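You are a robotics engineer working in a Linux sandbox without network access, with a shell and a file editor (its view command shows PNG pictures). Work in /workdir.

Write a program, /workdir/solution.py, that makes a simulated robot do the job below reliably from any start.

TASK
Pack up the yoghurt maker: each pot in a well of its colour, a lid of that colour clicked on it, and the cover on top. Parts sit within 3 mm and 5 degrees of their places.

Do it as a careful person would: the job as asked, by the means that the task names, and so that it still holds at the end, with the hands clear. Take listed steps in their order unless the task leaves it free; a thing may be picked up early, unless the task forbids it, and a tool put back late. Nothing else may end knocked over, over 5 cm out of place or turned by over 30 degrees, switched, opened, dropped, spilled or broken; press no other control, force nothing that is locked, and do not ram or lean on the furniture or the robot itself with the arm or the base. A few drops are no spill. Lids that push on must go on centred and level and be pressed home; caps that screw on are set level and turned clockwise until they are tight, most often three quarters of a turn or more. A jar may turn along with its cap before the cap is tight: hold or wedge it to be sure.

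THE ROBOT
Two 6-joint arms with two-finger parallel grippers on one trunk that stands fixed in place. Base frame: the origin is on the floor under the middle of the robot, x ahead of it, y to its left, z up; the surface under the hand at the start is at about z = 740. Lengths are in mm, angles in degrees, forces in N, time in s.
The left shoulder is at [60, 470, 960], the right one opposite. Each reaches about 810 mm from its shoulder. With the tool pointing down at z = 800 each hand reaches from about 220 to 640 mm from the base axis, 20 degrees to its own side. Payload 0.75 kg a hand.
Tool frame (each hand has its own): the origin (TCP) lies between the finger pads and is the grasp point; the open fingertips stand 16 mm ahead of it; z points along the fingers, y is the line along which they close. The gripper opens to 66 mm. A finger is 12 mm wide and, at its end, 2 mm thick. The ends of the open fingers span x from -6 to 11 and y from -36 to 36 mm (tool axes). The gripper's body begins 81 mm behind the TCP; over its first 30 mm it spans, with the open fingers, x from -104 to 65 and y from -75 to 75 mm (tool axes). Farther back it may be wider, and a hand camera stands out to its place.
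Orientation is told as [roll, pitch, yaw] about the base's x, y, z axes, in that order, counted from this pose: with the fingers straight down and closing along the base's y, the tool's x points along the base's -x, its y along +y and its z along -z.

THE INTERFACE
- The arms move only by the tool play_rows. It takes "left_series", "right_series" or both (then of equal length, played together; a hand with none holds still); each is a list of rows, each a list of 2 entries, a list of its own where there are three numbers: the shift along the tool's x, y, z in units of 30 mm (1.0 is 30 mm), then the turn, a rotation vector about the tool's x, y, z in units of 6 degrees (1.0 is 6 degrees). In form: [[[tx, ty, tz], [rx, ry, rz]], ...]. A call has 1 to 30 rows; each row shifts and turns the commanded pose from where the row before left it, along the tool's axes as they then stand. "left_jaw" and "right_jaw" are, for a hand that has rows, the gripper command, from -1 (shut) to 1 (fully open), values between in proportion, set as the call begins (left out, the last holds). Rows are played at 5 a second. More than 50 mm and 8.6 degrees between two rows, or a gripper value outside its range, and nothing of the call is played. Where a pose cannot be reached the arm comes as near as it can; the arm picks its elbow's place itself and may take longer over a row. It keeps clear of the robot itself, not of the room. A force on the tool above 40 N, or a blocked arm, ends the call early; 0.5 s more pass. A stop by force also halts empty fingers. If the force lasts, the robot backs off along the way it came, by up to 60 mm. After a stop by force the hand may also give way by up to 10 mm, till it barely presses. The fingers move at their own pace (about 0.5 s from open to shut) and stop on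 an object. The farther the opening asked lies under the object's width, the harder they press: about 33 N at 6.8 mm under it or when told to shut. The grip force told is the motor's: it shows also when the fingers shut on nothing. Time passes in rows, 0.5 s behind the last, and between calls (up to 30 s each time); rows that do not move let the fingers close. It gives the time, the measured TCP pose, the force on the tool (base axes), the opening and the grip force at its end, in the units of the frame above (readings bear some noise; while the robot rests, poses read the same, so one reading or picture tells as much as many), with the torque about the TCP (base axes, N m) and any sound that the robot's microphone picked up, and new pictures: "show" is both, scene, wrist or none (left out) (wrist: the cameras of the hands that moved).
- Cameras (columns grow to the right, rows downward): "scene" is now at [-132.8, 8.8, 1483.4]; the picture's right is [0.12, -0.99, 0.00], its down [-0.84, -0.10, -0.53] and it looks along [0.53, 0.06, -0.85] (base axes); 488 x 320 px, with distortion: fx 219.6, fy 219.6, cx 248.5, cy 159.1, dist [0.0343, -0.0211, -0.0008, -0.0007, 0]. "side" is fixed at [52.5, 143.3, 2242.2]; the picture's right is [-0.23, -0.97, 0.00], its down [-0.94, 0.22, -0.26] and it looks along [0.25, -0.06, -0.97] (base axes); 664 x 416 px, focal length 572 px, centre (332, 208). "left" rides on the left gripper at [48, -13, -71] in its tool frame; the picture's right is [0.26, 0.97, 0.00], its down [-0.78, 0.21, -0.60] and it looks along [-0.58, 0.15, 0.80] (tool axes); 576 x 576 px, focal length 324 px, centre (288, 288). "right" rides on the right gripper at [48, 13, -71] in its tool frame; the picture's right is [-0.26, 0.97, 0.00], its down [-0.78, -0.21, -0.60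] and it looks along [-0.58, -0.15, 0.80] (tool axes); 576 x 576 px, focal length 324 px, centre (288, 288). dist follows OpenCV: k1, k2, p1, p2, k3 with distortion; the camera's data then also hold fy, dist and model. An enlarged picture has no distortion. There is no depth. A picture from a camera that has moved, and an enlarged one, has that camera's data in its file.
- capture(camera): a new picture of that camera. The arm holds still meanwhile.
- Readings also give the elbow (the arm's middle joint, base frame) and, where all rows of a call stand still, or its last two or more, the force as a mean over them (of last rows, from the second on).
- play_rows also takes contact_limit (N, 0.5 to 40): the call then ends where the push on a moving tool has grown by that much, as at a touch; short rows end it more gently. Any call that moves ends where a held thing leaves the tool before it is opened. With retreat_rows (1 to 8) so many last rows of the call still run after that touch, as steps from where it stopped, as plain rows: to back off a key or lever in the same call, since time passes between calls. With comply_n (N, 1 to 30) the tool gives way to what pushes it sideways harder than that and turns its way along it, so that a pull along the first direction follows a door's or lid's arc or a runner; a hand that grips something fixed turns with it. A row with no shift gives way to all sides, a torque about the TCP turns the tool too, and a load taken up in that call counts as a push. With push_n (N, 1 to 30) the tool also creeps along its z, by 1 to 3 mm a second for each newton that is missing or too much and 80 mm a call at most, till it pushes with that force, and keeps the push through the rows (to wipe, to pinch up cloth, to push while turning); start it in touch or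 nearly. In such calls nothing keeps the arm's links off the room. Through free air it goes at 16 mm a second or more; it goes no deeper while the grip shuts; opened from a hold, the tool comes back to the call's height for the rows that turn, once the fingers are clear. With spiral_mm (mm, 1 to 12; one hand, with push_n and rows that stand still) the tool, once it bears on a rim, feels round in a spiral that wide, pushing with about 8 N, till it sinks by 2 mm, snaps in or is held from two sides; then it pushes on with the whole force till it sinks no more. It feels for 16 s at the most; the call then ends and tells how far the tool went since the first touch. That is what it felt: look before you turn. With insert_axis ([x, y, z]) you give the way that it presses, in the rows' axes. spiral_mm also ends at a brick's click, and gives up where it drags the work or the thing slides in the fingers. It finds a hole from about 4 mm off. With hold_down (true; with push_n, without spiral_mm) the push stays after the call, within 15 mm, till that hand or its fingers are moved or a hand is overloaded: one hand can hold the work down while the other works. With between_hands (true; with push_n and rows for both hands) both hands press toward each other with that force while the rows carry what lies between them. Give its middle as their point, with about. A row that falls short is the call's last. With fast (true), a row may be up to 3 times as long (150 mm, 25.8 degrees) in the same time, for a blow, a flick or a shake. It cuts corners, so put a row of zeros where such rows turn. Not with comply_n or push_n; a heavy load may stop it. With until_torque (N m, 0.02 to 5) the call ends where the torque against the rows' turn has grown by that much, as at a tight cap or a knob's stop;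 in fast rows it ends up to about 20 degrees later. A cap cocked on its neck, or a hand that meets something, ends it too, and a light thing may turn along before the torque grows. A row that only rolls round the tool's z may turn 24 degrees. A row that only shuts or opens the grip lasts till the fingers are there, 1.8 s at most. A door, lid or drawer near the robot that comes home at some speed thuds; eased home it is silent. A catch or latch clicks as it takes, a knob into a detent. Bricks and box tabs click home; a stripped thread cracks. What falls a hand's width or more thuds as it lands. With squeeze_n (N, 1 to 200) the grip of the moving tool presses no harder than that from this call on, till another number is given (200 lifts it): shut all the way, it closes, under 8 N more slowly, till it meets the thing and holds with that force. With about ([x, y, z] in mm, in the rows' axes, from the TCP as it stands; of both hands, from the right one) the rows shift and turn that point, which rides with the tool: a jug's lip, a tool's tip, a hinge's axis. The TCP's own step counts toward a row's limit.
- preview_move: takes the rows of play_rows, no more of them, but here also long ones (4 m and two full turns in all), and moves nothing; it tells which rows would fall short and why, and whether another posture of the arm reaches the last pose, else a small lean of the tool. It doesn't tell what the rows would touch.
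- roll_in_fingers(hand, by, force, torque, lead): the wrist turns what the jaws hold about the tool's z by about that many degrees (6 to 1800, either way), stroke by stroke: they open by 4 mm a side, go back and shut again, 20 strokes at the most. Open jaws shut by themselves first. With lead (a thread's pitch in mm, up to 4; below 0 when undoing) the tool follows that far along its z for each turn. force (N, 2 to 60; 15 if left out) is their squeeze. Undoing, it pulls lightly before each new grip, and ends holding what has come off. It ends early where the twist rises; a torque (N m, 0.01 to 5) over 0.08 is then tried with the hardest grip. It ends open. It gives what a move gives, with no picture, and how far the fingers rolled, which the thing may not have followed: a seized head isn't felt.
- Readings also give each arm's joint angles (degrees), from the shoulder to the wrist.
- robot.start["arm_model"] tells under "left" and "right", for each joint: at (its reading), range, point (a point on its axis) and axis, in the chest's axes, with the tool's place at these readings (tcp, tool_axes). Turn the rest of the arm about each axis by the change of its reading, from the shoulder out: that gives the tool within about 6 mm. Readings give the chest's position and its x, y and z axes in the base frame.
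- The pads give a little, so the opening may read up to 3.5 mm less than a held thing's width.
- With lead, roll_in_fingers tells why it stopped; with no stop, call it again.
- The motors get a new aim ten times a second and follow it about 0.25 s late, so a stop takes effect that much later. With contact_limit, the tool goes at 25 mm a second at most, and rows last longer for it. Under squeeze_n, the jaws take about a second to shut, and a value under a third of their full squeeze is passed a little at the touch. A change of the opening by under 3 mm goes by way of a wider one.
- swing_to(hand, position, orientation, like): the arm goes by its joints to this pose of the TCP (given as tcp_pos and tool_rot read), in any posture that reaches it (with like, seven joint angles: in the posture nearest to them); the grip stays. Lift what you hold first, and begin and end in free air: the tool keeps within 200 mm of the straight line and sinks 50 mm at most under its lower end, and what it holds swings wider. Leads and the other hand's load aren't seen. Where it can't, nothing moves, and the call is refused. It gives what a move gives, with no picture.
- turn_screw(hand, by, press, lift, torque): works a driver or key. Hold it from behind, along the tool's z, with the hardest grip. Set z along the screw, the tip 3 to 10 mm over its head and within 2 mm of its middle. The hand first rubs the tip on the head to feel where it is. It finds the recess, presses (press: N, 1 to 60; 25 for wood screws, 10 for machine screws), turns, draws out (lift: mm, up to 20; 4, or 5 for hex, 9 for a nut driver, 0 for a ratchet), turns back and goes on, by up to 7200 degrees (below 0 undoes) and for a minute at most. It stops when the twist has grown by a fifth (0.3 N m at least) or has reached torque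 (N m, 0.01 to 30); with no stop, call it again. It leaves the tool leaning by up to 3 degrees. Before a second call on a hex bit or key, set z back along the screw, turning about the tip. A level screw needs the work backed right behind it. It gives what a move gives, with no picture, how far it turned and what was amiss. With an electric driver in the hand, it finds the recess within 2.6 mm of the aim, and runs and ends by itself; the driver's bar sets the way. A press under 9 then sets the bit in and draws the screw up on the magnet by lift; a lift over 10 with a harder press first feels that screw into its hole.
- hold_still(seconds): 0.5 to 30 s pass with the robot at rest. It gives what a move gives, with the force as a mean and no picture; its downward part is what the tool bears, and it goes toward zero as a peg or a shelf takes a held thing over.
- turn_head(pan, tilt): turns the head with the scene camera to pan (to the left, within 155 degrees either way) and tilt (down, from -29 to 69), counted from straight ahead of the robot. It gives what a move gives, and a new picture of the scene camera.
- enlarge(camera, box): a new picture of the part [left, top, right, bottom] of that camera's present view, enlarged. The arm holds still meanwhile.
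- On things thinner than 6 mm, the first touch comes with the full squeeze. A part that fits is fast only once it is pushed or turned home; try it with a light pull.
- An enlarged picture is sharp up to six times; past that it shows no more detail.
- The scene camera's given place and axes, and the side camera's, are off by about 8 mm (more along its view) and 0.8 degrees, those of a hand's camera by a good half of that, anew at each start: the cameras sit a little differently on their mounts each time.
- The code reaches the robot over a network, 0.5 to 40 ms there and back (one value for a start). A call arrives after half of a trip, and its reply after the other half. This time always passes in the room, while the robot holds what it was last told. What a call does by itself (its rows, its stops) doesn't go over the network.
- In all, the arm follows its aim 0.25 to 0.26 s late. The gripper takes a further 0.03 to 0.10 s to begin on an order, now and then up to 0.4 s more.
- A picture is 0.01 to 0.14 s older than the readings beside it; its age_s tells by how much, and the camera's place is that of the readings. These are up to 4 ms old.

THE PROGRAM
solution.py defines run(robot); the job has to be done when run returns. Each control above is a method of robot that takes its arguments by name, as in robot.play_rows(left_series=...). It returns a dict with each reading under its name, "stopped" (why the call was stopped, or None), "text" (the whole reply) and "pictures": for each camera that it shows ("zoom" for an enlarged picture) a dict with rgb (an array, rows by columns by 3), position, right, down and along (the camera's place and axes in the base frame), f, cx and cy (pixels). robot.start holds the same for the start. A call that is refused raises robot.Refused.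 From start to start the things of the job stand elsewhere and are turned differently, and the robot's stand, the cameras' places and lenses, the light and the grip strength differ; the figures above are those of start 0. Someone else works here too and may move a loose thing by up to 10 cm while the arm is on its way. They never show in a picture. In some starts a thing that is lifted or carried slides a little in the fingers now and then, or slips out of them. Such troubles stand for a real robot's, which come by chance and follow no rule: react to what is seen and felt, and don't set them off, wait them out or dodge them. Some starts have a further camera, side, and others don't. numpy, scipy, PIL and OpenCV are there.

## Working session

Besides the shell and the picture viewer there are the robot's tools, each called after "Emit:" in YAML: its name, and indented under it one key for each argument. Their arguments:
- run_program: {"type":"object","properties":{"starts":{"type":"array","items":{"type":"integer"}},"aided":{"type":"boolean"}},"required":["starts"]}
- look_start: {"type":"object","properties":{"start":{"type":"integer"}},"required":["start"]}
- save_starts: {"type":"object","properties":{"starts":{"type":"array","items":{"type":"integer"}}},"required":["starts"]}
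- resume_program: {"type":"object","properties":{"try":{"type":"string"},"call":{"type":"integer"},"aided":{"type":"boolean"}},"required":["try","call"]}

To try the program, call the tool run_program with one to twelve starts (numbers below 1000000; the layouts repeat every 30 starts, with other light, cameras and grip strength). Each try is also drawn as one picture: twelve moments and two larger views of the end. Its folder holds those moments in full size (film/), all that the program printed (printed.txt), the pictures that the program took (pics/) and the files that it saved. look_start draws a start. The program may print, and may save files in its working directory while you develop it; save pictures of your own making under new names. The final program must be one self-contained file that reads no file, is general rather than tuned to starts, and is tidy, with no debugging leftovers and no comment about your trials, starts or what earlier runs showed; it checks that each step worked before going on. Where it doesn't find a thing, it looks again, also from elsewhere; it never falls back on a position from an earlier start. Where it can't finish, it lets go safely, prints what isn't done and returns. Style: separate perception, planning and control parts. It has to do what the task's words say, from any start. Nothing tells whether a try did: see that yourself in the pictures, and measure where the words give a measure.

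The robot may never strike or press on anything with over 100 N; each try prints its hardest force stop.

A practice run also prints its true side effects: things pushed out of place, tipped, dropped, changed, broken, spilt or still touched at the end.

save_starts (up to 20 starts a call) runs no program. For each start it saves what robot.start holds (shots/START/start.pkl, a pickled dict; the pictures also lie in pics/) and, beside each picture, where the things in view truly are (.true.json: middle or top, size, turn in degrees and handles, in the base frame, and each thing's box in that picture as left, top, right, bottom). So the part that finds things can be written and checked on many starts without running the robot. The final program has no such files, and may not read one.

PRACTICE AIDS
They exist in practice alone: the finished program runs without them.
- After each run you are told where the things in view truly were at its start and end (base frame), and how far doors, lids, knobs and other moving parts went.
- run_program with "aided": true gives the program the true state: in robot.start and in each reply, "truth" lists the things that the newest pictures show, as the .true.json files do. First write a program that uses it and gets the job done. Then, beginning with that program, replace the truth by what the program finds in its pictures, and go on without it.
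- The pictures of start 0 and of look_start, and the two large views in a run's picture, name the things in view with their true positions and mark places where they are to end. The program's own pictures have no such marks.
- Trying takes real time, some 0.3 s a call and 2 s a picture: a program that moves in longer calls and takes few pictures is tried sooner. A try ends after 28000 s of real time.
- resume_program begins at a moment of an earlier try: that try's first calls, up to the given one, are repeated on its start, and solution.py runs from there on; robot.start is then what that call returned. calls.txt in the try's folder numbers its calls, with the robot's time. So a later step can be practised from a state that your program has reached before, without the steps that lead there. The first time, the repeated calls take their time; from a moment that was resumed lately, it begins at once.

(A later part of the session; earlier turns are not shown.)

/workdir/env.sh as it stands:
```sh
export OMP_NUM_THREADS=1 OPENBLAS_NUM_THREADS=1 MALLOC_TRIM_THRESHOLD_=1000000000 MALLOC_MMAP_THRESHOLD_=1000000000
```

```bash
cd /workdir && cat src/g_handle.py src/h_job.py
```

```text
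# ======================================================================================
# Control: taking parts and setting them down
# ======================================================================================

CLICK_FORCES = (14, 22)
PUSHING_FORCE, PUSHING_GAP = 24, 20.0
SEATING_TRIES = 3
# The cover's way in: its lean toward one corner, that corner's distance inside the rim's, and its height.
COVER_STEPS = ((2.8, 6, 13), (2.8, 6, 3), (2.8, -4, 1), (1.4, -4, -0.5), (0, -3, -1), (0, 0, -1))


class Handler:
    """The skills of the hands. Each checks its outcome and raises Setback if that is wrong."""

    def __init__(self, world, planner, watcher):
        self.world, self.planner, self.watcher = world, planner, watcher

    def take(self, move, insist):
        """Picks a thing up, unless a closer look calls for another plan; tells whether it did.

        Told to insist, it keeps to the grip as long as that is possible at all.
        """
        arm, thing, grip, gap, rise = move.arm, move.thing, move.grip, move.gap, CLEAR_OF[move.thing.kind]
        self.watcher.park(but=arm)
        arm.travel(flight(arm, self.planner.lookout(arm, withdrawn(thing.pose @ grip, rise))))
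        for close in (False, True):
            planned = thing.pose
            if thing not in self.watcher.look(arm, thing) and (thing.lost or not close):
                self.world.vacate(thing)
                raise Setback(f"the {thing} is not where it was")
            grip = regripped(thing, planned, grip)
            tool = thing.pose @ grip
            change = inverse(planned) @ thing.pose
            outdated = not insist and (norm(change[:3, 3]) > 30 or tilt_of(change) > 15)
            if outdated or self.planner.strain(arm, thing, thing.pose, grip[None], gap)[0] >= IMPOSSIBLE:
                return False
            if not close:
                arm.set_jaw(gap)
                arm.glide(withdrawn(tool, rise), CARRYING)
        arm.settle(withdrawn(tool, rise), 4)
        if gap < GRASP_GAP[thing.kind]:
            arm.settle(withdrawn(tool, rise / 2))
        arm.glide(tool)
        arm.settle(tool, 4)
        arm.set_jaw(0)
        LOG("  gap", arm.gap, arm.miss(tool), thing.pose[:3, 3], tilt_of(thing.pose))
        if not arm.holds(thing.kind, grip):
            raise Setback(f"the fingers missed the {thing}")
        arm.load, arm.grip, thing.held = thing, inverse(squared(thing.kind, inverse(arm.tool) @ thing.pose)), True
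        return True

    def approach(self, arm, goal, heights, seating=True):
        """Carries the load to above its place and lowers it by stages, looking in between.

        goal() tells where the load belongs by the latest look; that pose is given back.
        """
        load, turned = arm.load, self.planner.setting_down(arm, goal())
        if turned is None:
            raise Setback(f"there is no way to set the {load} down there")
        arm.travel(self.planner.carriage(arm, shifted(turned @ arm.grip, heights[0] * UP)))
        for height in heights[1:]:
            self.watcher.look(arm, *[self.world.base] * seating)
            turned = nearest_turn(load.kind, goal(), load.pose)
            tool = shifted(turned @ arm.grip, height * UP)
            if seating and not arm.load_seen:
                raise Setback(f"the {load} is not where the hand took it")
            if seating and (self.world.base.lost or norm(arm.miss(tool)[:2]) > 35):
                raise Setback("the base is not where it was")
            arm.glide(tool)
        _n = CALLS()  # LOG
        arm.settle(tool)
        LOG("  settled", CALLS() - _n, arm.miss(tool))
        return turned

    def let_go(self, arm):
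        """Opens the fingers, draws back and looks; tells whether it saw what was left."""
        thing, above = arm.load, withdrawn(arm.tool, CLEAR_OF[arm.load.kind])
        self.world.place(thing, arm.tool @ inverse(arm.grip), 3)
        arm.set_jaw(RELEASE_GAP[thing.kind])
        arm.load, thing.held = None, False
        arm.glide(above)
        arm.set_jaw(OPEN_GAP)
        arm.glide(self.planner.lookout(arm, above), CARRYING)
        return thing in self.watcher.look(arm, thing)

    def put_down(self, arm, spot):
        goal = self.approach(arm, lambda: spot, (22, 8), seating=False)
        arm.glide(goal @ arm.grip, CREEPING, free=False)
        arm.press(4)
        self.let_go(arm)

    def set_aside(self, arm):
        """Puts the load on a free spot; failing that, lowers it where it is."""
        load = arm.load
        load.pose = arm.tool @ inverse(arm.grip)
        for rotation in (np.eye(3), load.pose[:3, :3] @ rot(2, -heading_of(load.pose[:3, 0]))):
            for spot in self.planner.spots(load, load.pose):
                goal = resting(load.kind, rotation @ spot[:3, :3], spot[:3, 3])
                if self.planner.setting_down(arm, goal) is not None:
                    return self.put_down(arm, goal)
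        drop = (load.points[:, 2] - self.world.relief(load.points, 0, load)).min()
        arm.glide(shifted(arm.tool, -drop * UP), free=False)
        return self.let_go(arm)

    def pack(self, arm, well):
        """Seats the load in the base, trying again where it catches."""
        thing = arm.load
        seat = {"pot": self.seat_pot, "lid": self.seat_lid, "cover": self.seat_cover}[thing.kind]
        if not any(seat(arm, well) for _ in range(SEATING_TRIES)):
            raise Setback(f"the {thing} does not go into its place")
        attitude = arm.tool[:3, :3]
        if thing.kind == "lid":
            arm.grip = inverse(nearest_turn("lid", self.world.mouth(well), thing.pose)) @ arm.tool
        thing.packed = thing.kind != "lid" or arm.heard_snap
        seen = self.let_go(arm) or thing.kind == "lid" or self.watcher.inspect(thing)
        if thing.kind == "lid" and not thing.packed:
            self.push_home(arm, thing, well, attitude)
        LOG("  left", pose_to_twist(inverse(self.world.seat(thing.kind, well)) @ thing.pose), seen and self.world.sits(thing, well))
        if not (seen and thing.packed and self.world.sits(thing, well)):
            thing.lose()
            raise Setback(f"the {thing} does not sit in its place")

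    def seat_pot(self, arm, well):
        depth = RING_Z - WELL_FLOOR_Z
        tool = self.approach(arm, lambda: self.world.seat("pot", well), (depth + 34, depth + 14, depth + 5)) @ arm.grip
        arm.glide(shifted(tool, (depth - 10) * UP), CREEPING, free=False)
        LOG("  enter", arm.miss(tool))
        if arm.miss(tool)[2] > depth - 5:
            arm.press(4)
        if arm.miss(tool)[2] > depth - 5:
            return False
        arm.glide(shifted(tool, -UP), 6, free=False)
        if arm.miss(tool)[2] > 3:
            arm.press(6)
        LOG("  floor", arm.miss(tool))
        return arm.miss(tool)[2] < depth / 2

    def seat_lid(self, arm, well):
        tool = self.approach(arm, lambda: self.world.mouth(well), (40, 22, 14)) @ arm.grip
        arm.heard_snap = False
        arm.glide(shifted(tool, 2 * UP), CREEPING, free=False)
        LOG("  enter", arm.miss(tool))
        for force in CLICK_FORCES:
            if arm.miss(tool)[2] > 7:
                arm.press(4)
            if arm.miss(tool)[2] > 7:
                return False
            try:
                arm.press(force)
            except Setback:
                if not arm.heard_snap:
                    raise
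            LOG("  pressed", force, arm.miss(tool), arm.heard_snap)
            if arm.heard_snap:
                return True
        return arm.miss(tool)[2] < 4

    def push_home(self, arm, lid, well, attitude):
        """Presses with the fingertips on a lid that did not click in the grip; if they sink in, its pot is gone."""
        seat = self.world.mouth(well)
        tip = min(np.array(finger_section(0, 0)) * [1, 0, 1], key=lambda corner: (attitude @ corner)[2])
        tool = frame(attitude, top_of("lid", seat) - attitude @ tip)
        arm.set_jaw(PUSHING_GAP)
        arm.glide(shifted(tool, 14 * UP))
        arm.settle(shifted(tool, 14 * UP), 4)
        arm.glide(tool, CREEPING, free=False)
        arm.press(PUSHING_FORCE)
        LOG("  pushed", arm.miss(tool), arm.heard_snap)
        if arm.heard_snap or abs(arm.miss(tool)[2]) < 2.5:
            self.world.place(lid, seat, 1)
            lid.packed = True
        elif arm.miss(tool)[2] < -7:
            self.world.packed("pot", well).lose()
        arm.glide(shifted(tool, 25 * UP))
        arm.set_jaw(OPEN_GAP)

    def seat_cover(self, arm, _):
        """Feels how high the rim is, dips the far corner inside it, slides that home, and lets the cover down level."""
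        goal = self.approach(arm, lambda: self.world.seat("cover"), (70, 40, 20))
        far = np.copysign(1, (goal[:3, 3] - arm.kinematics.shoulder) @ goal[:3, :2])

        def tool(lean, inside, height):
            pose, corner = goal @ frame(position=[*(-inside * far), height]), COVER_SIZE * [*far, 0] / 2
            return swung(pose, rot(0, -lean * far[1]) @ rot(1, lean * far[0]), corner) @ arm.grip

        arm.settle(tool(0, 7, RIM_HEIGHT + 6), 3)
        arm.glide(tool(0, 7, RIM_HEIGHT - 3), CREEPING, free=False)
        deck = arm.press(8) - RIM_HEIGHT
        LOG("  rim", pose_to_twist(inverse(goal) @ arm.tool @ inverse(arm.grip)), deck - goal[2, 3])
        if abs(deck - goal[2, 3]) > 5:
            return False
        goal = shifted(goal, (deck - goal[2, 3]) * UP)
        for lean, inside, height in COVER_STEPS:
            arm.glide(tool(lean, inside, height), CREEPING, free=inside > 0)
            if inside > 0:
                arm.settle(tool(lean, inside, height), 3)
            LOG("    step", apply(inverse(goal) @ arm.tool @ inverse(arm.grip), COVER_SIZE * [*far, 0] / 2) * [*far, 1] - COVER_SIZE * [0.5, 0.5, 0])
        height = arm.press(8) - deck
        LOG("  cover", pose_to_twist(inverse(goal) @ arm.tool @ inverse(arm.grip)), height)
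        return abs(height) < RIM_HEIGHT / 4

    def take_stock(self, arm):
        """After a setback: notes a load that is gone, and takes an empty hand out of the way."""
        load = arm.load
        arm.unflip()
        if load and arm.gap > 4:
            return
        if load:
            place = (arm.tool @ inverse(arm.grip))[:3, 3]
            load.pose = frame(position=[*place[:2], self.world.relief(place, 0, load)])
            load.lose()
            arm.load = None
        if arm.gap < 4:
            arm.travel(flight(arm, shifted(arm.tool, 30 * UP)))
        arm.set_jaw(OPEN_GAP)
        if arm.tool[2, 3] < SAFE_Z:
            arm.glide(withdrawn(arm.tool, 45))


# ======================================================================================
# The job
# ======================================================================================

MOST_STEPS, MOST_SETBACKS_IN_A_ROW = 70, 8


class Job:
    """Pots first, then lids, then the cover; after a setback it takes stock and goes on."""

    def __init__(self, robot):
        self.arms = [Arm(robot, side) for side in ("left", "right")]
        self.world = World()
        self.planner = Planner(self.world, self.arms)
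        self.watcher = Watcher(robot, self.world, self.planner, self.arms)
        self.handler = Handler(self.world, self.planner, self.watcher)
        self.upset = False
        self.not_found = 0
        self.plans_dropped = 0  # in a row

    def tidy(self):
        """Leaves both hands empty and free to move."""
        for arm in self.arms:
            if self.upset:
                self.handler.take_stock(arm)
            if arm.load:
                self.handler.set_aside(arm)
        self.upset = False

    def step(self):
        """Does the next thing toward the goal."""
        world, watcher = self.world, self.watcher
        self.tidy()
        if watcher.scene_mount is None:
            watcher.begin()
            LOG(len(world.things), "things")
        if world.lacking > self.not_found:
            watcher.search()
        self.not_found = world.lacking
        if world.stage() == "cover":
            watcher.inspect(*(thing for thing in world.things if thing.clicked))
        move = self.planner.next_move()
        if move.cost >= IMPOSSIBLE:
            self.not_found = 0
            for thing in world.things:
                if thing.kind == world.stage() and not thing.packed:
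                    thing.lose()
            raise Setback(f"no {world.stage()} is in sight and in reach")
        LOG("MOVE", move.arm.side, str(move.thing), move.well, move.spot is not None and (move.spot[:3, 3], tilt_of(move.spot)), move.cost, move.gap, np.degrees(np.arctan2(-move.grip[2, 0], -move.grip[2, 2])))
        self.carry_out(move)

    def carry_out(self, move):
        planned = move.thing.pose @ move.grip
        if not self.handler.take(move, insist=self.plans_dropped > 1):
            self.plans_dropped += 1
            if self.plans_dropped > 1:
                self.planner.mishaps[move.arm].append(planned)
            return
        self.plans_dropped = 0
        if move.spot is None:
            self.handler.pack(move.arm, move.well)
        else:
            self.handler.put_down(move.arm, move.spot)

    def attempt(self, action):
        """Tells whether an action went through."""
        try:
            action()
            return True
        except Exception as setback:
            print(f"Setback: {setback}.")
            LOG("SETBACK", setback if isinstance(setback, Setback) else _tb.format_exc())
            self.upset = True
            for arm in self.arms:
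                self.planner.mishaps[arm].append(arm.tool)
            return False

    def progress(self):
        return sum(thing.packed for thing in self.world.things)

    def work(self):
        setbacks = best = 0
        for _ in range(MOST_STEPS):
            setbacks += not self.attempt(self.step)
            if self.progress() > best:
                setbacks, best = 0, self.progress()
            if setbacks >= MOST_SETBACKS_IN_A_ROW or not self.undone():
                break
        for action in (self.tidy, self.watcher.park):
            any(self.attempt(action) for _ in range(3))
        LOG("END", self.undone())

    def undone(self):
        """What is still to do, in words."""
        if self.world.base is None:
            return ["everything, as the base was not found"]
        return [kind if well is None else f"{COLOURS[WELL_COLOURS[well]]} {kind}"
                for kind in SEAT_Z for well in self.world.open_wells(kind)]
```

```bash
cd /workdir && ./L 046_start3 160 | awk '$1>=275' | tail -60; cat sc6.py; cat tools/v2.py
```

```text
595   look 0.1s 1 LOST yellow pot
598   look 0.0s 0 LOST yellow pot
601   look 2.7s 0 LOST yellow pot
603   look 4.4s 1 LOST yellow pot
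605   look 3.9s 1 LOST yellow pot
607   look 0.1s 0 LOST yellow pot
607 SETBACK no pot is in sight and in reach
611   look 2.8s 3 LOST yellow pot
613   look 2.9s 4 LOST yellow pot
621   survey ['yellow pot'] 1
623   look 2.8s 3 LOST yellow pot
625   look 3.2s 4 LOST yellow pot
627   look 3.6s 5 LOST yellow pot
629   look 4.1s 0 LOST yellow pot
631   look 0.2s 0 LOST yellow pot
633   look 4.5s 0 LOST yellow pot
635   look 3.3s 4 LOST yellow pot
637   look 2.1s 5 LOST yellow pot
639   look 0.4s 3 LOST yellow pot
641   look 5.4s 2 LOST yellow pot
643   look 9.4s 2 LOST blue lid LOST yellow pot
645   look 1.7s 2 LOST blue lid LOST yellow pot
648   look 0.2s 3 LOST yellow pot
651   look 2.1s 5 LOST yellow pot
653   look 0.8s 3 LOST yellow pot
655   look 4.0s 3 LOST yellow pot
657   look 0.0s 1 LOST yellow pot
660   look 0.0s 0 LOST yellow pot
663   look 2.2s 0 LOST yellow pot
665   look 3.9s 1 LOST yellow pot
667   look 3.6s 1 LOST yellow pot
669   look 0.1s 0 LOST yellow pot
669 SETBACK no pot is in sight and in reach
673   look 2.7s 3 LOST yellow pot
675   look 2.9s 4 LOST yellow pot
683   survey ['yellow pot'] 1
685   look 2.7s 3 LOST yellow pot
687   look 2.8s 4 LOST yellow pot
689   look 3.5s 5 LOST yellow pot
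691   look 4.6s 0 LOST yellow pot
693   look 0.2s 0 LOST yellow pot
695   look 4.4s 0 LOST yellow pot
697   look 3.3s 4 LOST yellow pot
699   look 1.9s 5 LOST yellow pot
701   look 0.4s 3 LOST yellow pot
703   look 5.3s 2 LOST yellow pot
705   look 10.7s 2 LOST blue lid LOST yellow pot
707   look 1.6s 2 LOST blue lid LOST yellow pot
710   look 1.5s 3 LOST yellow pot
713   look 3.4s 5 LOST yellow pot
715   look 0.9s 3 LOST yellow pot
717   look 3.9s 3 LOST yellow pot
719   look 0.0s 1 LOST yellow pot
722   look 0.0s 0 LOST yellow pot
725   look 3.3s 0 LOST yellow pot
727   look 4.2s 1 LOST yellow pot
729   look 3.7s 1 LOST yellow pot
731   look 0.1s 0 LOST yellow pot
731 SETBACK no pot is in sight and in reach
734 END [4]
DROP_KIND, DROPS, LEAST_HEIGHT = 'pot', 4, 55
def run(robot):
    global MOST_SETBACKS_IN_A_ROW
    MOST_SETBACKS_IN_A_ROW = 6
    j=make_job(robot); w=j.world; rng=np.random.default_rng(int(robot.start['left_tcp_pos'][0]*10)+int(robot.start['pictures']['left']['rgb'].sum())); travel=Arm.travel
    when=set(rng.choice(6,DROPS,replace=False).tolist())
    def dropping(arm,legs):
        n=sum(t.packed and t.kind==DROP_KIND for t in w.things)
        if arm.load and arm.load.kind==DROP_KIND and n in when:
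            feet=(arm.kinematics.forward(legs[1])@inverse(arm.grip))[:,:3,3]; high=np.where((feet[:,2]>740+LEAST_HEIGHT)&(beyond(outline(w.base.points),feet)<30)&(norm((feet-feet[-1])[:,:2])>8))[0]; high=high[high>1]
            if len(high):
                when.discard(n); k=rng.choice(high); arm.follow([legs[0],legs[1][:k+1]],CARRYING); arm.set_jaw(OPEN_GAP)
                LOG('DROPPED',str(arm.load),feet[k]); arm.follow(flight(arm,shifted(arm.tool,45*UP)),FAST); arm.set_jaw(0); raise Setback('staged drop')
        travel(arm,legs)
    Arm.travel=dropping
    j.undone=lambda: w.base is None or w.open_wells(DROP_KIND)
    try: j.work()
    except Exception: LOG(_tb.format_exc()); print('CRASH')
"""v2.py run:n ...: pictures with the map before (magenta) and after (green)"""
exec(open('tools/v.py').read().split("if __name__")[0])
ims=[]
for a in sys.argv[1:]:
    g,n=a.split(':'); n=int(n); run=last_run(g); R={e['n']:e for e in records(run)}
    j,arm,v=scene(run,R,n); j0=restored(run,R[n]); im=show(v)
    for jj,c in ((j0,(255,0,255)),(j,(0,255,0))):
        for t in [jj.world.base,*jj.world.things]:
            if apply(inverse(v.pose),t.pose[:3,3])[2]>30 and not t.lost: draw(im,v,t.kind,t.colour,t.pose,c)
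    cv2.putText(im,a,(5,20),0,.7,(255,255,0),2); ims.append(im)
while len(ims)%3 and len(ims)>3: ims.append(ims[0]*0)
cv2.imwrite('views/a.png',np.vstack([np.hstack(ims[i:i+3]) for i in range(0,len(ims),3)]))
```

```bash
cd /workdir && . ./env.sh; ./L 046_start3 160 | awk '$1>=275 && $1<=345'; timeout 200 python tools/v2.py 046_start3:305 046_start3:313 046_start3:611 046_start3:613 046_start3:623 046_start3:627; cat tools/g2.py tools/g3.py tools/f9.py
```

```text
275   look 0.1s 2 yellow pot [0.4 1.9 2.2]
278   look 0.0s 1 yellow pot [-0.7 -0.3  0.4]
280   gap 52.50 [ 0.07 -0.7  -1.03] [519.65 -68.11 749.37] 0.09
282 DROPPED yellow pot [435.77 120.36 851.59]
284 SETBACK staged drop
289   look 5.7s 4 LOST yellow pot
291   look 5.3s 5 LOST yellow pot blue lid [-13.6 -28.7  -0.3] yellow lid [ 6.6  7.4 14.1] tilt 14
299   survey ['yellow pot'] 1
301   look 2.5s 3 LOST yellow pot yellow lid [12.7  3.   1.5] tilt 32
303   look 3.1s 4 LOST yellow pot
305   look 0.3s 6 yellow lid [ -8.5  -2.1 -11.2] tilt 30 yellow pot [47.6 14.3 -5.1] tilt 4
305 MOVE left yellow pot 4 False 0.90 66.00 -0.00
307   look 4.9s 1 LOST yellow pot UNSEEN yellow pot
307 SETBACK the yellow pot is not where it was
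311   look 3.9s 4 LOST yellow pot
313   look 6.0s 5 yellow pot [ -86.4 -107.2  -41.7] tilt 5
313 MOVE left yellow pot 4 False 0.46 66.00 -0.00
315   look 2.3s 2 LOST yellow pot UNSEEN yellow pot
315 SETBACK the yellow pot is not where it was
319   look 2.4s 4 LOST yellow pot
321   look 2.5s 4 LOST yellow pot
329   survey ['yellow pot'] 1
331   look 2.5s 4 LOST yellow pot
333   look 2.6s 4 LOST yellow pot
335   look 3.1s 5 LOST yellow pot
337   look 4.1s 0 LOST yellow pot
339   look 0.2s 1 LOST yellow pot
341   look 4.4s 1 LOST yellow pot
343   look 3.3s 4 LOST yellow pot
345   look 1.9s 5 LOST yellow pot yellow lid [ -4.2 -12.   -0.2] tilt 8
"""g2.py run:n ...: the best fits that seek_fallen makes"""
exec(open('tools/v.py').read().split("if __name__")[0])
ims=[]; last=None; _fit=fit
for a in sys.argv[1:]:
    run,n=a.split(':'); n=int(n)
    if run!=last: R={e['n']:e for e in records(run)}; last=run
    j,arm,v=scene(run,R,n,0); w=j.world; t=[t for t in w.things if t.lost][0]; F=[]
    def fit(*x):
        s=_fit(*x); x[1]==t.kind and F.append(s); return s
    m=Mapper(w,v,.004,arm.solids); pa=list(m.patches(t.colour)); t0=time.time(); m.seek_fallen(*t.sort); im=cv2.resize(show(v),None,fx=2,fy=2,interpolation=cv2.INTER_CUBIC)
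    print(a,'LOST' if t.lost else 'found',[(p.round(),round(s)) for p,s in pa],'%.1fs'%(time.time()-t0)); F.sort(key=lambda s:-s.merit)
    for s,c in zip(F,((0,255,0),(255,0,255),(255,255,0))):
        print('   ',Thing(*t.sort,s.pose,0).middle.round(),s.pose[:3,2],'shown %.2f support %.2f'%s[2:]); c[0] or draw(im,v,*t.sort,s.pose,c,2)
    c=np.clip(2*v.pixels(w.base.middle+40*UP),288,864).astype(int); im=im[c[1]-288:c[1]+288,c[0]-288:c[0]+288].copy()
    cv2.putText(im,a,(5,20),0,.7,(255,255,0),2); ims.append(im)
while len(ims)%3 and len(ims)>3: ims.append(ims[0]*0)
cv2.imwrite('views/a.png',np.vstack([np.hstack(ims[i:i+3]) for i in range(0,len(ims),3)]))
"""g3.py run:n ...: the best fits of seek_fallen, mark by mark"""
exec(open('tools/v.py').read().split("if __name__")[0])
ims=[]; _fit=fit
for a in sys.argv[1:]:
    run,n=a.split(':'); n=int(n); R={e['n']:e for e in records(run)}
    j,arm,v=scene(run,R,n,0); w=j.world; t=[t for t in w.things if t.lost][0]; F=[]
    def fit(*x):
        s=_fit(*x); x[1]==t.kind and F.append(s); return s
    m=Mapper(w,v,.004,arm.solids); hid=m.hider(t); m.seek_fallen(*t.sort); F.sort(key=lambda s:-s.merit); s=F[0]; col=[]
    for s in (s,_fit(v,*t.sort,s.pose,[12,12,1,10,10,10],3,hid)):
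        mid=Thing(*t.sort,s.pose,0).middle; c=v.pixels(mid).astype(int)-55; im=cv2.resize(show(v)[c[1]:c[1]+110,c[0]:c[0]+110],None,fx=4,fy=4,interpolation=cv2.INTER_CUBIC)
        pose=inverse(v.pose)@s.pose; marks,_=marks_in_view(v,*t.sort,pose,hid); px,no=v.normals(pose,marks); e,f=v.edges(t.kind,px,no,marks.colour,3)
        for p,q,ok,tr in zip(px,e,f,marks.trust): cv2.circle(im,tuple(((p-c+.5)*4).astype(int)),2 if tr>.5 else 1,(0,255,0) if ok and norm(p-q)<1 else (255,255,0) if ok else (255,0,0),-1)
        print(a,t.lost,mid.round(),s.pose[:3,2],'%.2f %.2f'%s[2:],'elev %.2f'%unit(inverse(pose)[:3,3]-69*UP)[2]); col.append(im)
    ims.append(np.vstack(col))
cv2.imwrite('views/a.png',np.hstack(ims))
"""f9.py run:n ...: redo a look offline and tell what changed"""
exec(open('tools/v.py').read().split("if __name__")[0])
ims=[]; last=None
for a in sys.argv[1:]:
    run,n=a.split(':'); n=int(n)
    if run!=last: R={e['n']:e for e in records(run)}; last=run
    j,arm,v=scene(run,R,n,0); w=j.world; lost=[t for t in w.things if t.lost]; t0=time.time(); Mapper(w,v,.004,arm.solids).update(); im=show(v)
    print(a,'%.1fs'%(time.time()-t0),*[f'{t} LOST' if t.lost else f'{t} {t.middle.round()} {t.pose[:3,2]} tilt {tilt_of(t.pose):.0f}' for t in lost])
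    for t in lost:
        if not t.lost: draw(im,v,t.kind,t.colour,t.pose)
    cv2.putText(im,a,(5,20),0,.7,(255,255,0),2); ims.append(im)
while len(ims)%3 and len(ims)>3: ims.append(ims[0]*0)
cv2.imwrite('views/a.png',np.vstack([np.hstack(ims[i:i+3]) for i in range(0,len(ims),3)]))
```

View /workdir/views/a.png

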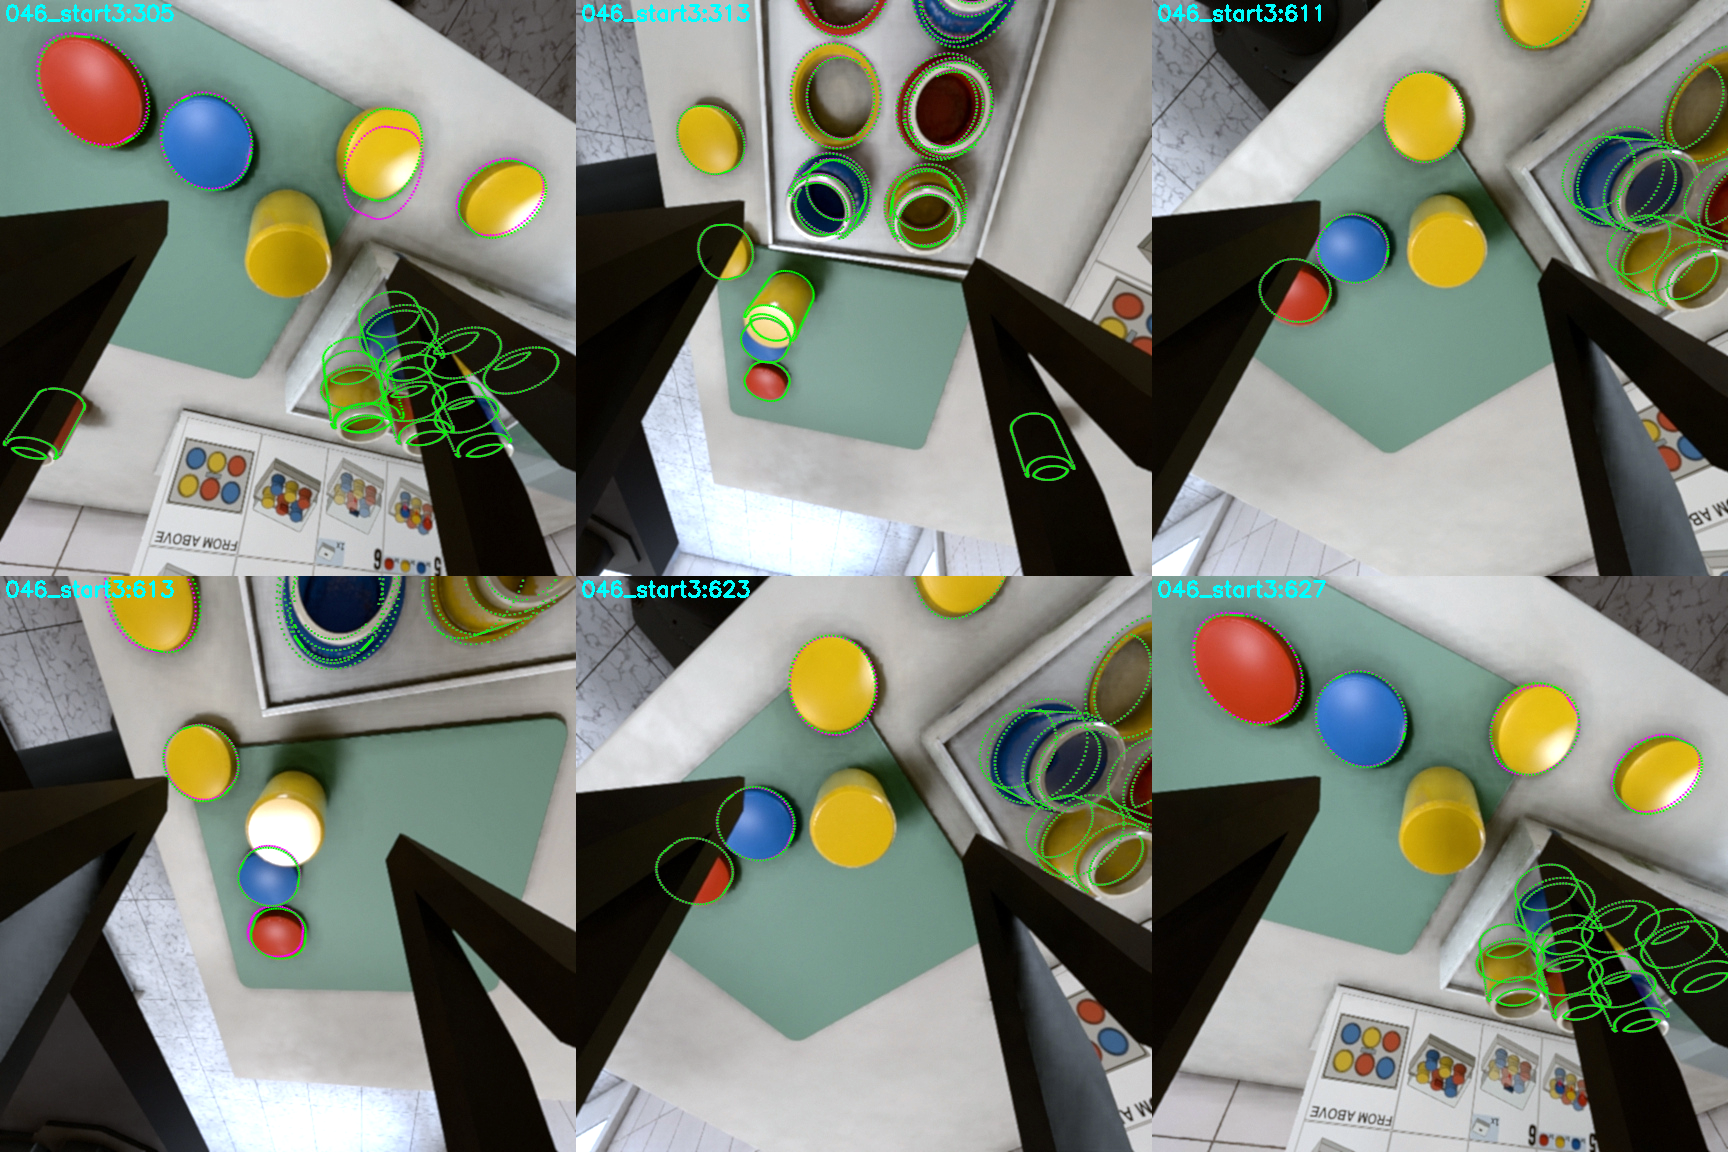

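```bash
cd /workdir && . ./env.sh; timeout 300 python tools/g2.py 046_start3:611 046_start3:613 046_start3:623 046_start3:627 046_start3:305 046_start3:311; cat src/b_shapes.py
```

```text
046_start3:611 found [(array([294., 243.]), 3300)] 2.2s
    [410.  35. 784.] [ 0.38 -0.03 -0.93] shown 0.99 support 0.80
    [401.  35. 781.] [ 0.03  0.   -1.  ] shown 0.89 support 0.80
    [402.  41. 808.] [ 0.22 -0.54 -0.81] shown 0.99 support 0.71
046_start3:613 LOST [(array([296., 217.]), 1024)] 2.2s
    [401.  33. 761.] [ 1.   -0.09 -0.02] shown 0.91 support 0.35
    [399.  47. 790.] [ 0.99  0.03 -0.1 ] shown 0.93 support 0.17
    [411.  38. 797.] [-0.26  0.04 -0.97] shown 0.73 support 0.15
046_start3:623 LOST [(array([277., 245.]), 3255)] 2.1s
    [406.  27. 787.] [ 0.17 -0.26 -0.95] shown 0.99 support 0.72
    [401.  41. 810.] [ 0.2  -0.54 -0.82] shown 0.99 support 0.65
    [401.  35. 781.] [ 0.02  0.   -1.  ] shown 0.85 support 0.64
046_start3:627 found [(array([289., 246.]), 3703), (array([219., 461.]), 477)] 3.0s
    [401.  35. 781.] [ 0.02  0.01 -1.  ] shown 1.00 support 0.91
    [414.  39. 771.] [ 0.78  0.61 -0.13] shown 1.00 support 0.66
    [412.  42. 772.] [ 0.99  0.07 -0.1 ] shown 1.00 support 0.64
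046_start3:305 found [(array([371., 127.]), 499), (array([287., 245.]), 3683), (array([216., 462.]), 478)] 6.3s
    [401.  35. 781.] [ 0.02  0.01 -1.  ] shown 1.00 support 0.91
    [414.  43. 785.] [ 0.52  0.32 -0.79] shown 1.00 support 0.76
    [412.  42. 772.] [ 0.99  0.09 -0.1 ] shown 1.00 support 0.66
046_start3:311 LOST [(array([322., 416.]), 432), (array([308., 449.]), 551)] 3.5s
    [432. 227. 802.] [ 0.91  0.37 -0.19] shown 0.81 support 0.42
    [429. 219. 813.] [ 0.72  0.64 -0.25] shown 0.87 support 0.40
    [438. 210. 833.] [-0.16  0.64 -0.76] shown 0.98 support 0.37
# ======================================================================================
# Shapes. Each part's frame stands in the middle of its underside, z up.
# ======================================================================================

COLOURS = ("red", "yellow", "blue")
RED, YELLOW, BLUE, WHITE, DARK = range(5)
TABLE_Z = 740.0
STAND_FRONT, STAND_TOP = 198.0, 850.0  # the robot's own stand, with a margin

POT_RADIUS, POT_HEIGHT, POT_SHOULDER = 27.0, 69.0, 60.0
NECK_RADIUS, MOUTH_RADIUS, NECK_CHAMFER = 24.2, 20.5, 1.2
LID_RADIUS, LID_HEIGHT, LID_ROUNDING = 28.5, 14.5, 0.8
LID_SEAT_Z = 60.5
BASE_SIZE = np.array([244.0, 186.0, 54.0])
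DECK_Z, RING_Z, WELL_FLOOR_Z, SLEEVE_Z = 45.7, 47.3, 21.5, 20.0
RIM_HEIGHT = BASE_SIZE[2] - DECK_Z
RING_RADIUS, WELL_RADIUS = 33.0, 28.45
WELLS = np.array([[70.0, 39, 0], [0, 39, 0], [-70, 39, 0], [70, -39, 0], [0, -39, 0], [-70, -39, 0]])
WELL_COLOURS = (YELLOW, RED, BLUE, BLUE, YELLOW, RED)
COVER_SIZE = np.array([234.0, 176.0, 64.2])
HANDLE_SIZE, HANDLE_ROUNDING = np.array([49.7, 13.8, 19.8]), 2.9
GRAZING = 0.15  # a face that is turned less than this toward the eye shows no colour of its own
BOARD_SIZE = np.array([290.0, 290.0, 8.0])
OPEN_GAP, FINGERTIP_Z = 66.0, 16.08
GRIP_POINT = np.array([2.5, 0, 8])  # the middle of the pads, in the tool frame


class Cylinder(namedtuple("Cylinder", "radius bottom top")):
    def distance(self, points):
        return distance_outside(np.stack([norm(points[..., :2]) - self.radius,
                                          np.maximum(self.bottom - points[..., 2], points[..., 2] - self.top)], -1))

    def hides(self, points, eye, margin):
        ray = points - eye
        rise = np.where(abs(ray[:, 2]) < 1e-6, 1e-6, ray[:, 2])
        enter, leave = np.sort([(self.bottom - margin - eye[2]) / rise, (self.top + margin - eye[2]) / rise], axis=0)
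        enter, leave = np.maximum(enter, 0), np.minimum(leave, 1)
        nearest = np.clip(-(ray[:, :2] @ eye[:2]) / ((ray[:, :2] ** 2).sum(1) + 1e-9), enter, leave)
        return (enter < leave) & (norm(eye[:2] + ray[:, :2] * nearest[:, None]) < self.radius + margin)

    def edge_points(self):
        return np.vstack([spokes(16) * self.radius + z * UP for z in (self.bottom, self.top)])


class Box(namedtuple("Box", "low high")):
    @classmethod
    def standing(cls, size, z=0.0):
        return cls(size * [-0.5, -0.5, 0] + z * UP, size * [0.5, 0.5, 1] + z * UP)

    def distance(self, points):
        return distance_outside(np.maximum(self.low - points, points - self.high))

    def hides(self, points, eye, margin):
        ray = points - eye
        ray = np.where(abs(ray) < 1e-6, 1e-6, ray)
        enter, leave = np.sort([(self.low - margin - eye) / ray, (self.high + margin - eye) / ray], axis=0)
        return np.maximum(enter.max(1), 0) < np.minimum(leave.min(1), 1)

    def edge_points(self):
        points = grid(*np.linspace(self.low, self.high, 9).T)
        return points[((points == self.low) | (points == self.high)).sum(1) > 1]


def distance_outside(excess):
    return norm(np.maximum(excess, 0)) + np.minimum(excess.max(-1), 0)


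def finger_section(gap, back):
    """Lowest and highest corner of a finger's cross-section, this far back from its tip."""
    taper = min(back, 60)
    return (np.array([-1.3 - 0.343 * taper, gap / 2, FINGERTIP_Z - back]),
            np.array([7.9 + 0.171 * taper, gap / 2 + 2.8 + 0.522 * taper, FINGERTIP_Z - back]))


def hand_points(gap):
    """Points on the fingers, the gripper's body and its camera, in the tool frame."""
    sections = (finger_section(gap, back) for back in (0, 6, 12, 19, 27, 38, 55, 75))
    finger = np.vstack([grid(np.linspace(low[0], high[0], 3), [low[1], high[1]], [low[2]]) for low, high in sections])
    body = [grid([-30, 0, 30], np.linspace(-75, 75, 7), [-81]), grid([-104, -80, -55], [-40, -20, 0, 20, 40], [-81]),
            grid([-104, 65], [-32, 0, 32], [-81, -115]), grid([40, 62], [-25, 0, 25], [-66]),
            grid([-45, 45], [-40, 0, 40], [-150, -200])]
    return np.vstack([finger, finger * [1, -1, 1], *body])


def finger_boxes(gap):
    boxes = []
    for front, back in ((0, 12), (12, 27), (27, 50), (50, 95)):
        low, high = finger_section(gap, back)
        high[2] = FINGERTIP_Z - front
        boxes += [Box(low, high), Box(np.array([low[0], -high[1], low[2]]), np.array([high[0], -low[1], high[2]]))]
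    return boxes


# Points on edges between one of a part's colours and something else: where each lies, the way the
# edge runs, the way that leads out of the colour, the colour, and how far the edge is trusted.
Marks = namedtuple("Marks", "point along out colour trust")


def join(many):
    return Marks(*(np.concatenate(field) for field in zip(*many)))


def choose(marks, which):
    return Marks(*(field[which] for field in marks))


def reverse(marks):
    return marks._replace(out=-marks.out)


def line_marks(points, along, out, colour):
    ones = np.ones((len(points), 1))
    return Marks(points, ones * along, ones * out, np.full(len(points), colour), ones[:, 0])


def circle_marks(radius, z, colour, count=72):
    radial = spokes(count)
    return line_marks(radial * radius + z * UP, np.cross(UP, radial), radial, colour)


def outline_marks(profile, eye, colour):
    """Outline of a convex turned solid; the profile lists (radius, z) from the bottom up."""
    profile = np.array(profile, float)
    step = np.diff(profile, axis=0)
    normals = np.vstack([[0, -1], unit(step[:, ::-1] * [1, -1]), [0, 1]])
    found = []
    for k, (radius, z) in enumerate(profile):
        ring = circle_marks(radius, z, colour)
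        below, above = (ring.out * n[0] + n[1] * UP for n in normals[k:k + 2])
        sight = eye - ring.point
        on_outline = ((below * sight).sum(1) > 0) != ((above * sight).sum(1) > 0)
        found.append(choose(ring._replace(out=below + above), on_outline))
        if k < len(step) and step[k, 0] == 0 and norm(eye[:2]) > radius:
            heights = np.arange(z + 1, z + step[k, 1], 2.5)[:, None]
            for side in (-1, 1):
                out = rot(2, heading_of(eye) + side * np.degrees(np.arccos(radius / norm(eye[:2]))))[:, 0]
                found.append(line_marks(out * radius + heights * UP, UP, out, colour))
    return join(found)


def radius_at(z, eye, points):
    """How far from the axis the lines of sight through these points cross the height z."""
    drop = points[:, 2:] - eye[2]
    return norm((eye + (points - eye) * (z - eye[2]) / np.where(abs(drop) < 1e-6, 1e-6, drop))[:, :2])


def hole_marks(radius, bottom, top, eye, colour):
    """Outline of what shows through a round hole."""
    rims = [(circle_marks(radius, z, colour), other) for z, other in ((top, bottom), (bottom, top))]
    return join([choose(rim, radius_at(other, eye, rim.point) < radius - 0.3) for rim, other in rims])


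def pot_marks(eye, colour):
    """The glossy wall mirrors its surroundings near its outline, so the neck's edges count for more.

    Seen from low down, the shoulder only mirrors the neck, and the whole mouth is in shade.
    """
    elevation = unit(eye - POT_HEIGHT * UP)[2]
    body = outline_marks([(POT_RADIUS - 1.5, 0), (POT_RADIUS, 1.5), (POT_RADIUS, POT_SHOULDER)], eye, colour)
    body = choose(body, ~Cylinder(NECK_RADIUS, POT_SHOULDER + 1, POT_HEIGHT - 1).hides(body.point, eye, 1))
    body = body._replace(trust=np.where(body.point[:, 2] < POT_SHOULDER, 0.03 if elevation > 0.3 else 0.3, 1.0))
    if elevation < 0.12:
        rim = circle_marks(POT_RADIUS, POT_SHOULDER, colour)
        facing = ((rim.out * (eye - rim.point)).sum(1) > 5) & (eye[2] > POT_SHOULDER)
        return join([body, choose(rim._replace(out=0 * rim.out + UP), facing)])
    neck = outline_marks([(NECK_RADIUS, POT_SHOULDER), (NECK_RADIUS, POT_HEIGHT - NECK_CHAMFER),
                          (NECK_RADIUS - NECK_CHAMFER, POT_HEIGHT)], eye, colour)
    neck = choose(neck, radius_at(POT_SHOULDER, eye, neck.point) < POT_RADIUS - 1)
    if elevation > 0.3:
        mouth = hole_marks(MOUTH_RADIUS, POT_SHOULDER, POT_HEIGHT, eye, WHITE)
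    else:
        neck, mouth = neck._replace(trust=0.2 * neck.trust), circle_marks(MOUTH_RADIUS, POT_HEIGHT, WHITE)
    return join([body, reverse(neck), reverse(mouth)])


def lid_marks(eye, colour):
    arc = np.radians([0, 30, 60, 90])
    corner = np.c_[LID_RADIUS - LID_ROUNDING * (1 - np.cos(arc)), LID_HEIGHT - LID_ROUNDING * (1 - np.sin(arc))]
    return outline_marks([(LID_RADIUS, 0), *corner], eye, colour)


def base_marks(eye, _):
    found = []
    for well, colour in zip(WELLS, WELL_COLOURS):
        ring = join([outline_marks([(RING_RADIUS, DECK_Z), (RING_RADIUS, RING_Z)], eye - well, colour),
                     reverse(hole_marks(WELL_RADIUS, SLEEVE_Z, RING_Z, eye - well, colour))])
        found.append(ring._replace(point=ring.point + well))
    return join(found)


def cover_marks(eye, colour):
    """Outline of the cover's handle, a box with rounded edges, less the faces that only mirror their surroundings."""
    middle = (COVER_SIZE[2] + HANDLE_SIZE[2] / 2) * UP
    half, axes, found = HANDLE_SIZE / 2 - HANDLE_ROUNDING, np.eye(3), []
    for k in range(3):
        run = np.linspace(-half[k], half[k], int(half[k]) + 6)[:, None] * axes[k]
        for a, b in ((s * axes[k - 1], t * axes[k - 2]) for s in (-1, 1) for t in (-1, 1)):
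            core = middle + (a + b) * half
            hidden, shown = sorted((a, b), key=lambda face: unit(eye - middle) @ face)
            least, most = (unit(eye - middle - face * HANDLE_SIZE / 2) @ face for face in (hidden, shown))
            if least < GRAZING < most:
                out = unit(np.cross(axes[k], eye - core))
                out = out * np.sign(out @ hidden)
                marks = line_marks(core + run + out * HANDLE_ROUNDING, axes[k], out, colour)
                trust = np.clip(min(most - GRAZING, GRAZING - least) / 0.2, 0.1, 1)
                found.append(marks._replace(trust=marks.trust * trust))
    return join(found)


def finger_marks(_, colour):
    """The outline of the open fingers as the hand's camera sees it, in the tool frame."""
    half, back, found = OPEN_GAP / 2, np.linspace(2, 32, 30)[:, None], []
    for mirror in ([1, 1, 1], [1, -1, 1]):
        for start, along, run, out in (([7.91, half + 2.8], [0.171, 0.522, -1], back, [0, 1, 1]),
                                       ([-1.26, half - 0.22], [-0.343, 0.09, -1], back, [-1, -1, 0]),
                                       ([0.5, half], [1, 0, 0], back[::2] / 6, [0, -1, 1])):
            points = np.r_[start, FINGERTIP_Z] + run * along
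            found.append(line_marks(points * mirror, np.multiply(along, mirror), np.multiply(out, mirror), colour))
    return join(found)


Shape = namedtuple("Shape", "marks height solids")
SHAPES = {
    "pot": Shape(pot_marks, POT_HEIGHT,
                 [Cylinder(POT_RADIUS, 0, POT_SHOULDER), Cylinder(NECK_RADIUS, POT_SHOULDER, POT_HEIGHT)]),
    "lid": Shape(lid_marks, LID_HEIGHT, [Cylinder(LID_RADIUS, 0, LID_HEIGHT)]),
    "base": Shape(base_marks, RING_Z, [Box.standing(BASE_SIZE)]),
    "cover": Shape(cover_marks, COVER_SIZE[2] + HANDLE_SIZE[2],
                   [Box.standing(COVER_SIZE), Box.standing(HANDLE_SIZE, COVER_SIZE[2])]),
    "fingers": Shape(finger_marks, 0, []),
}
```

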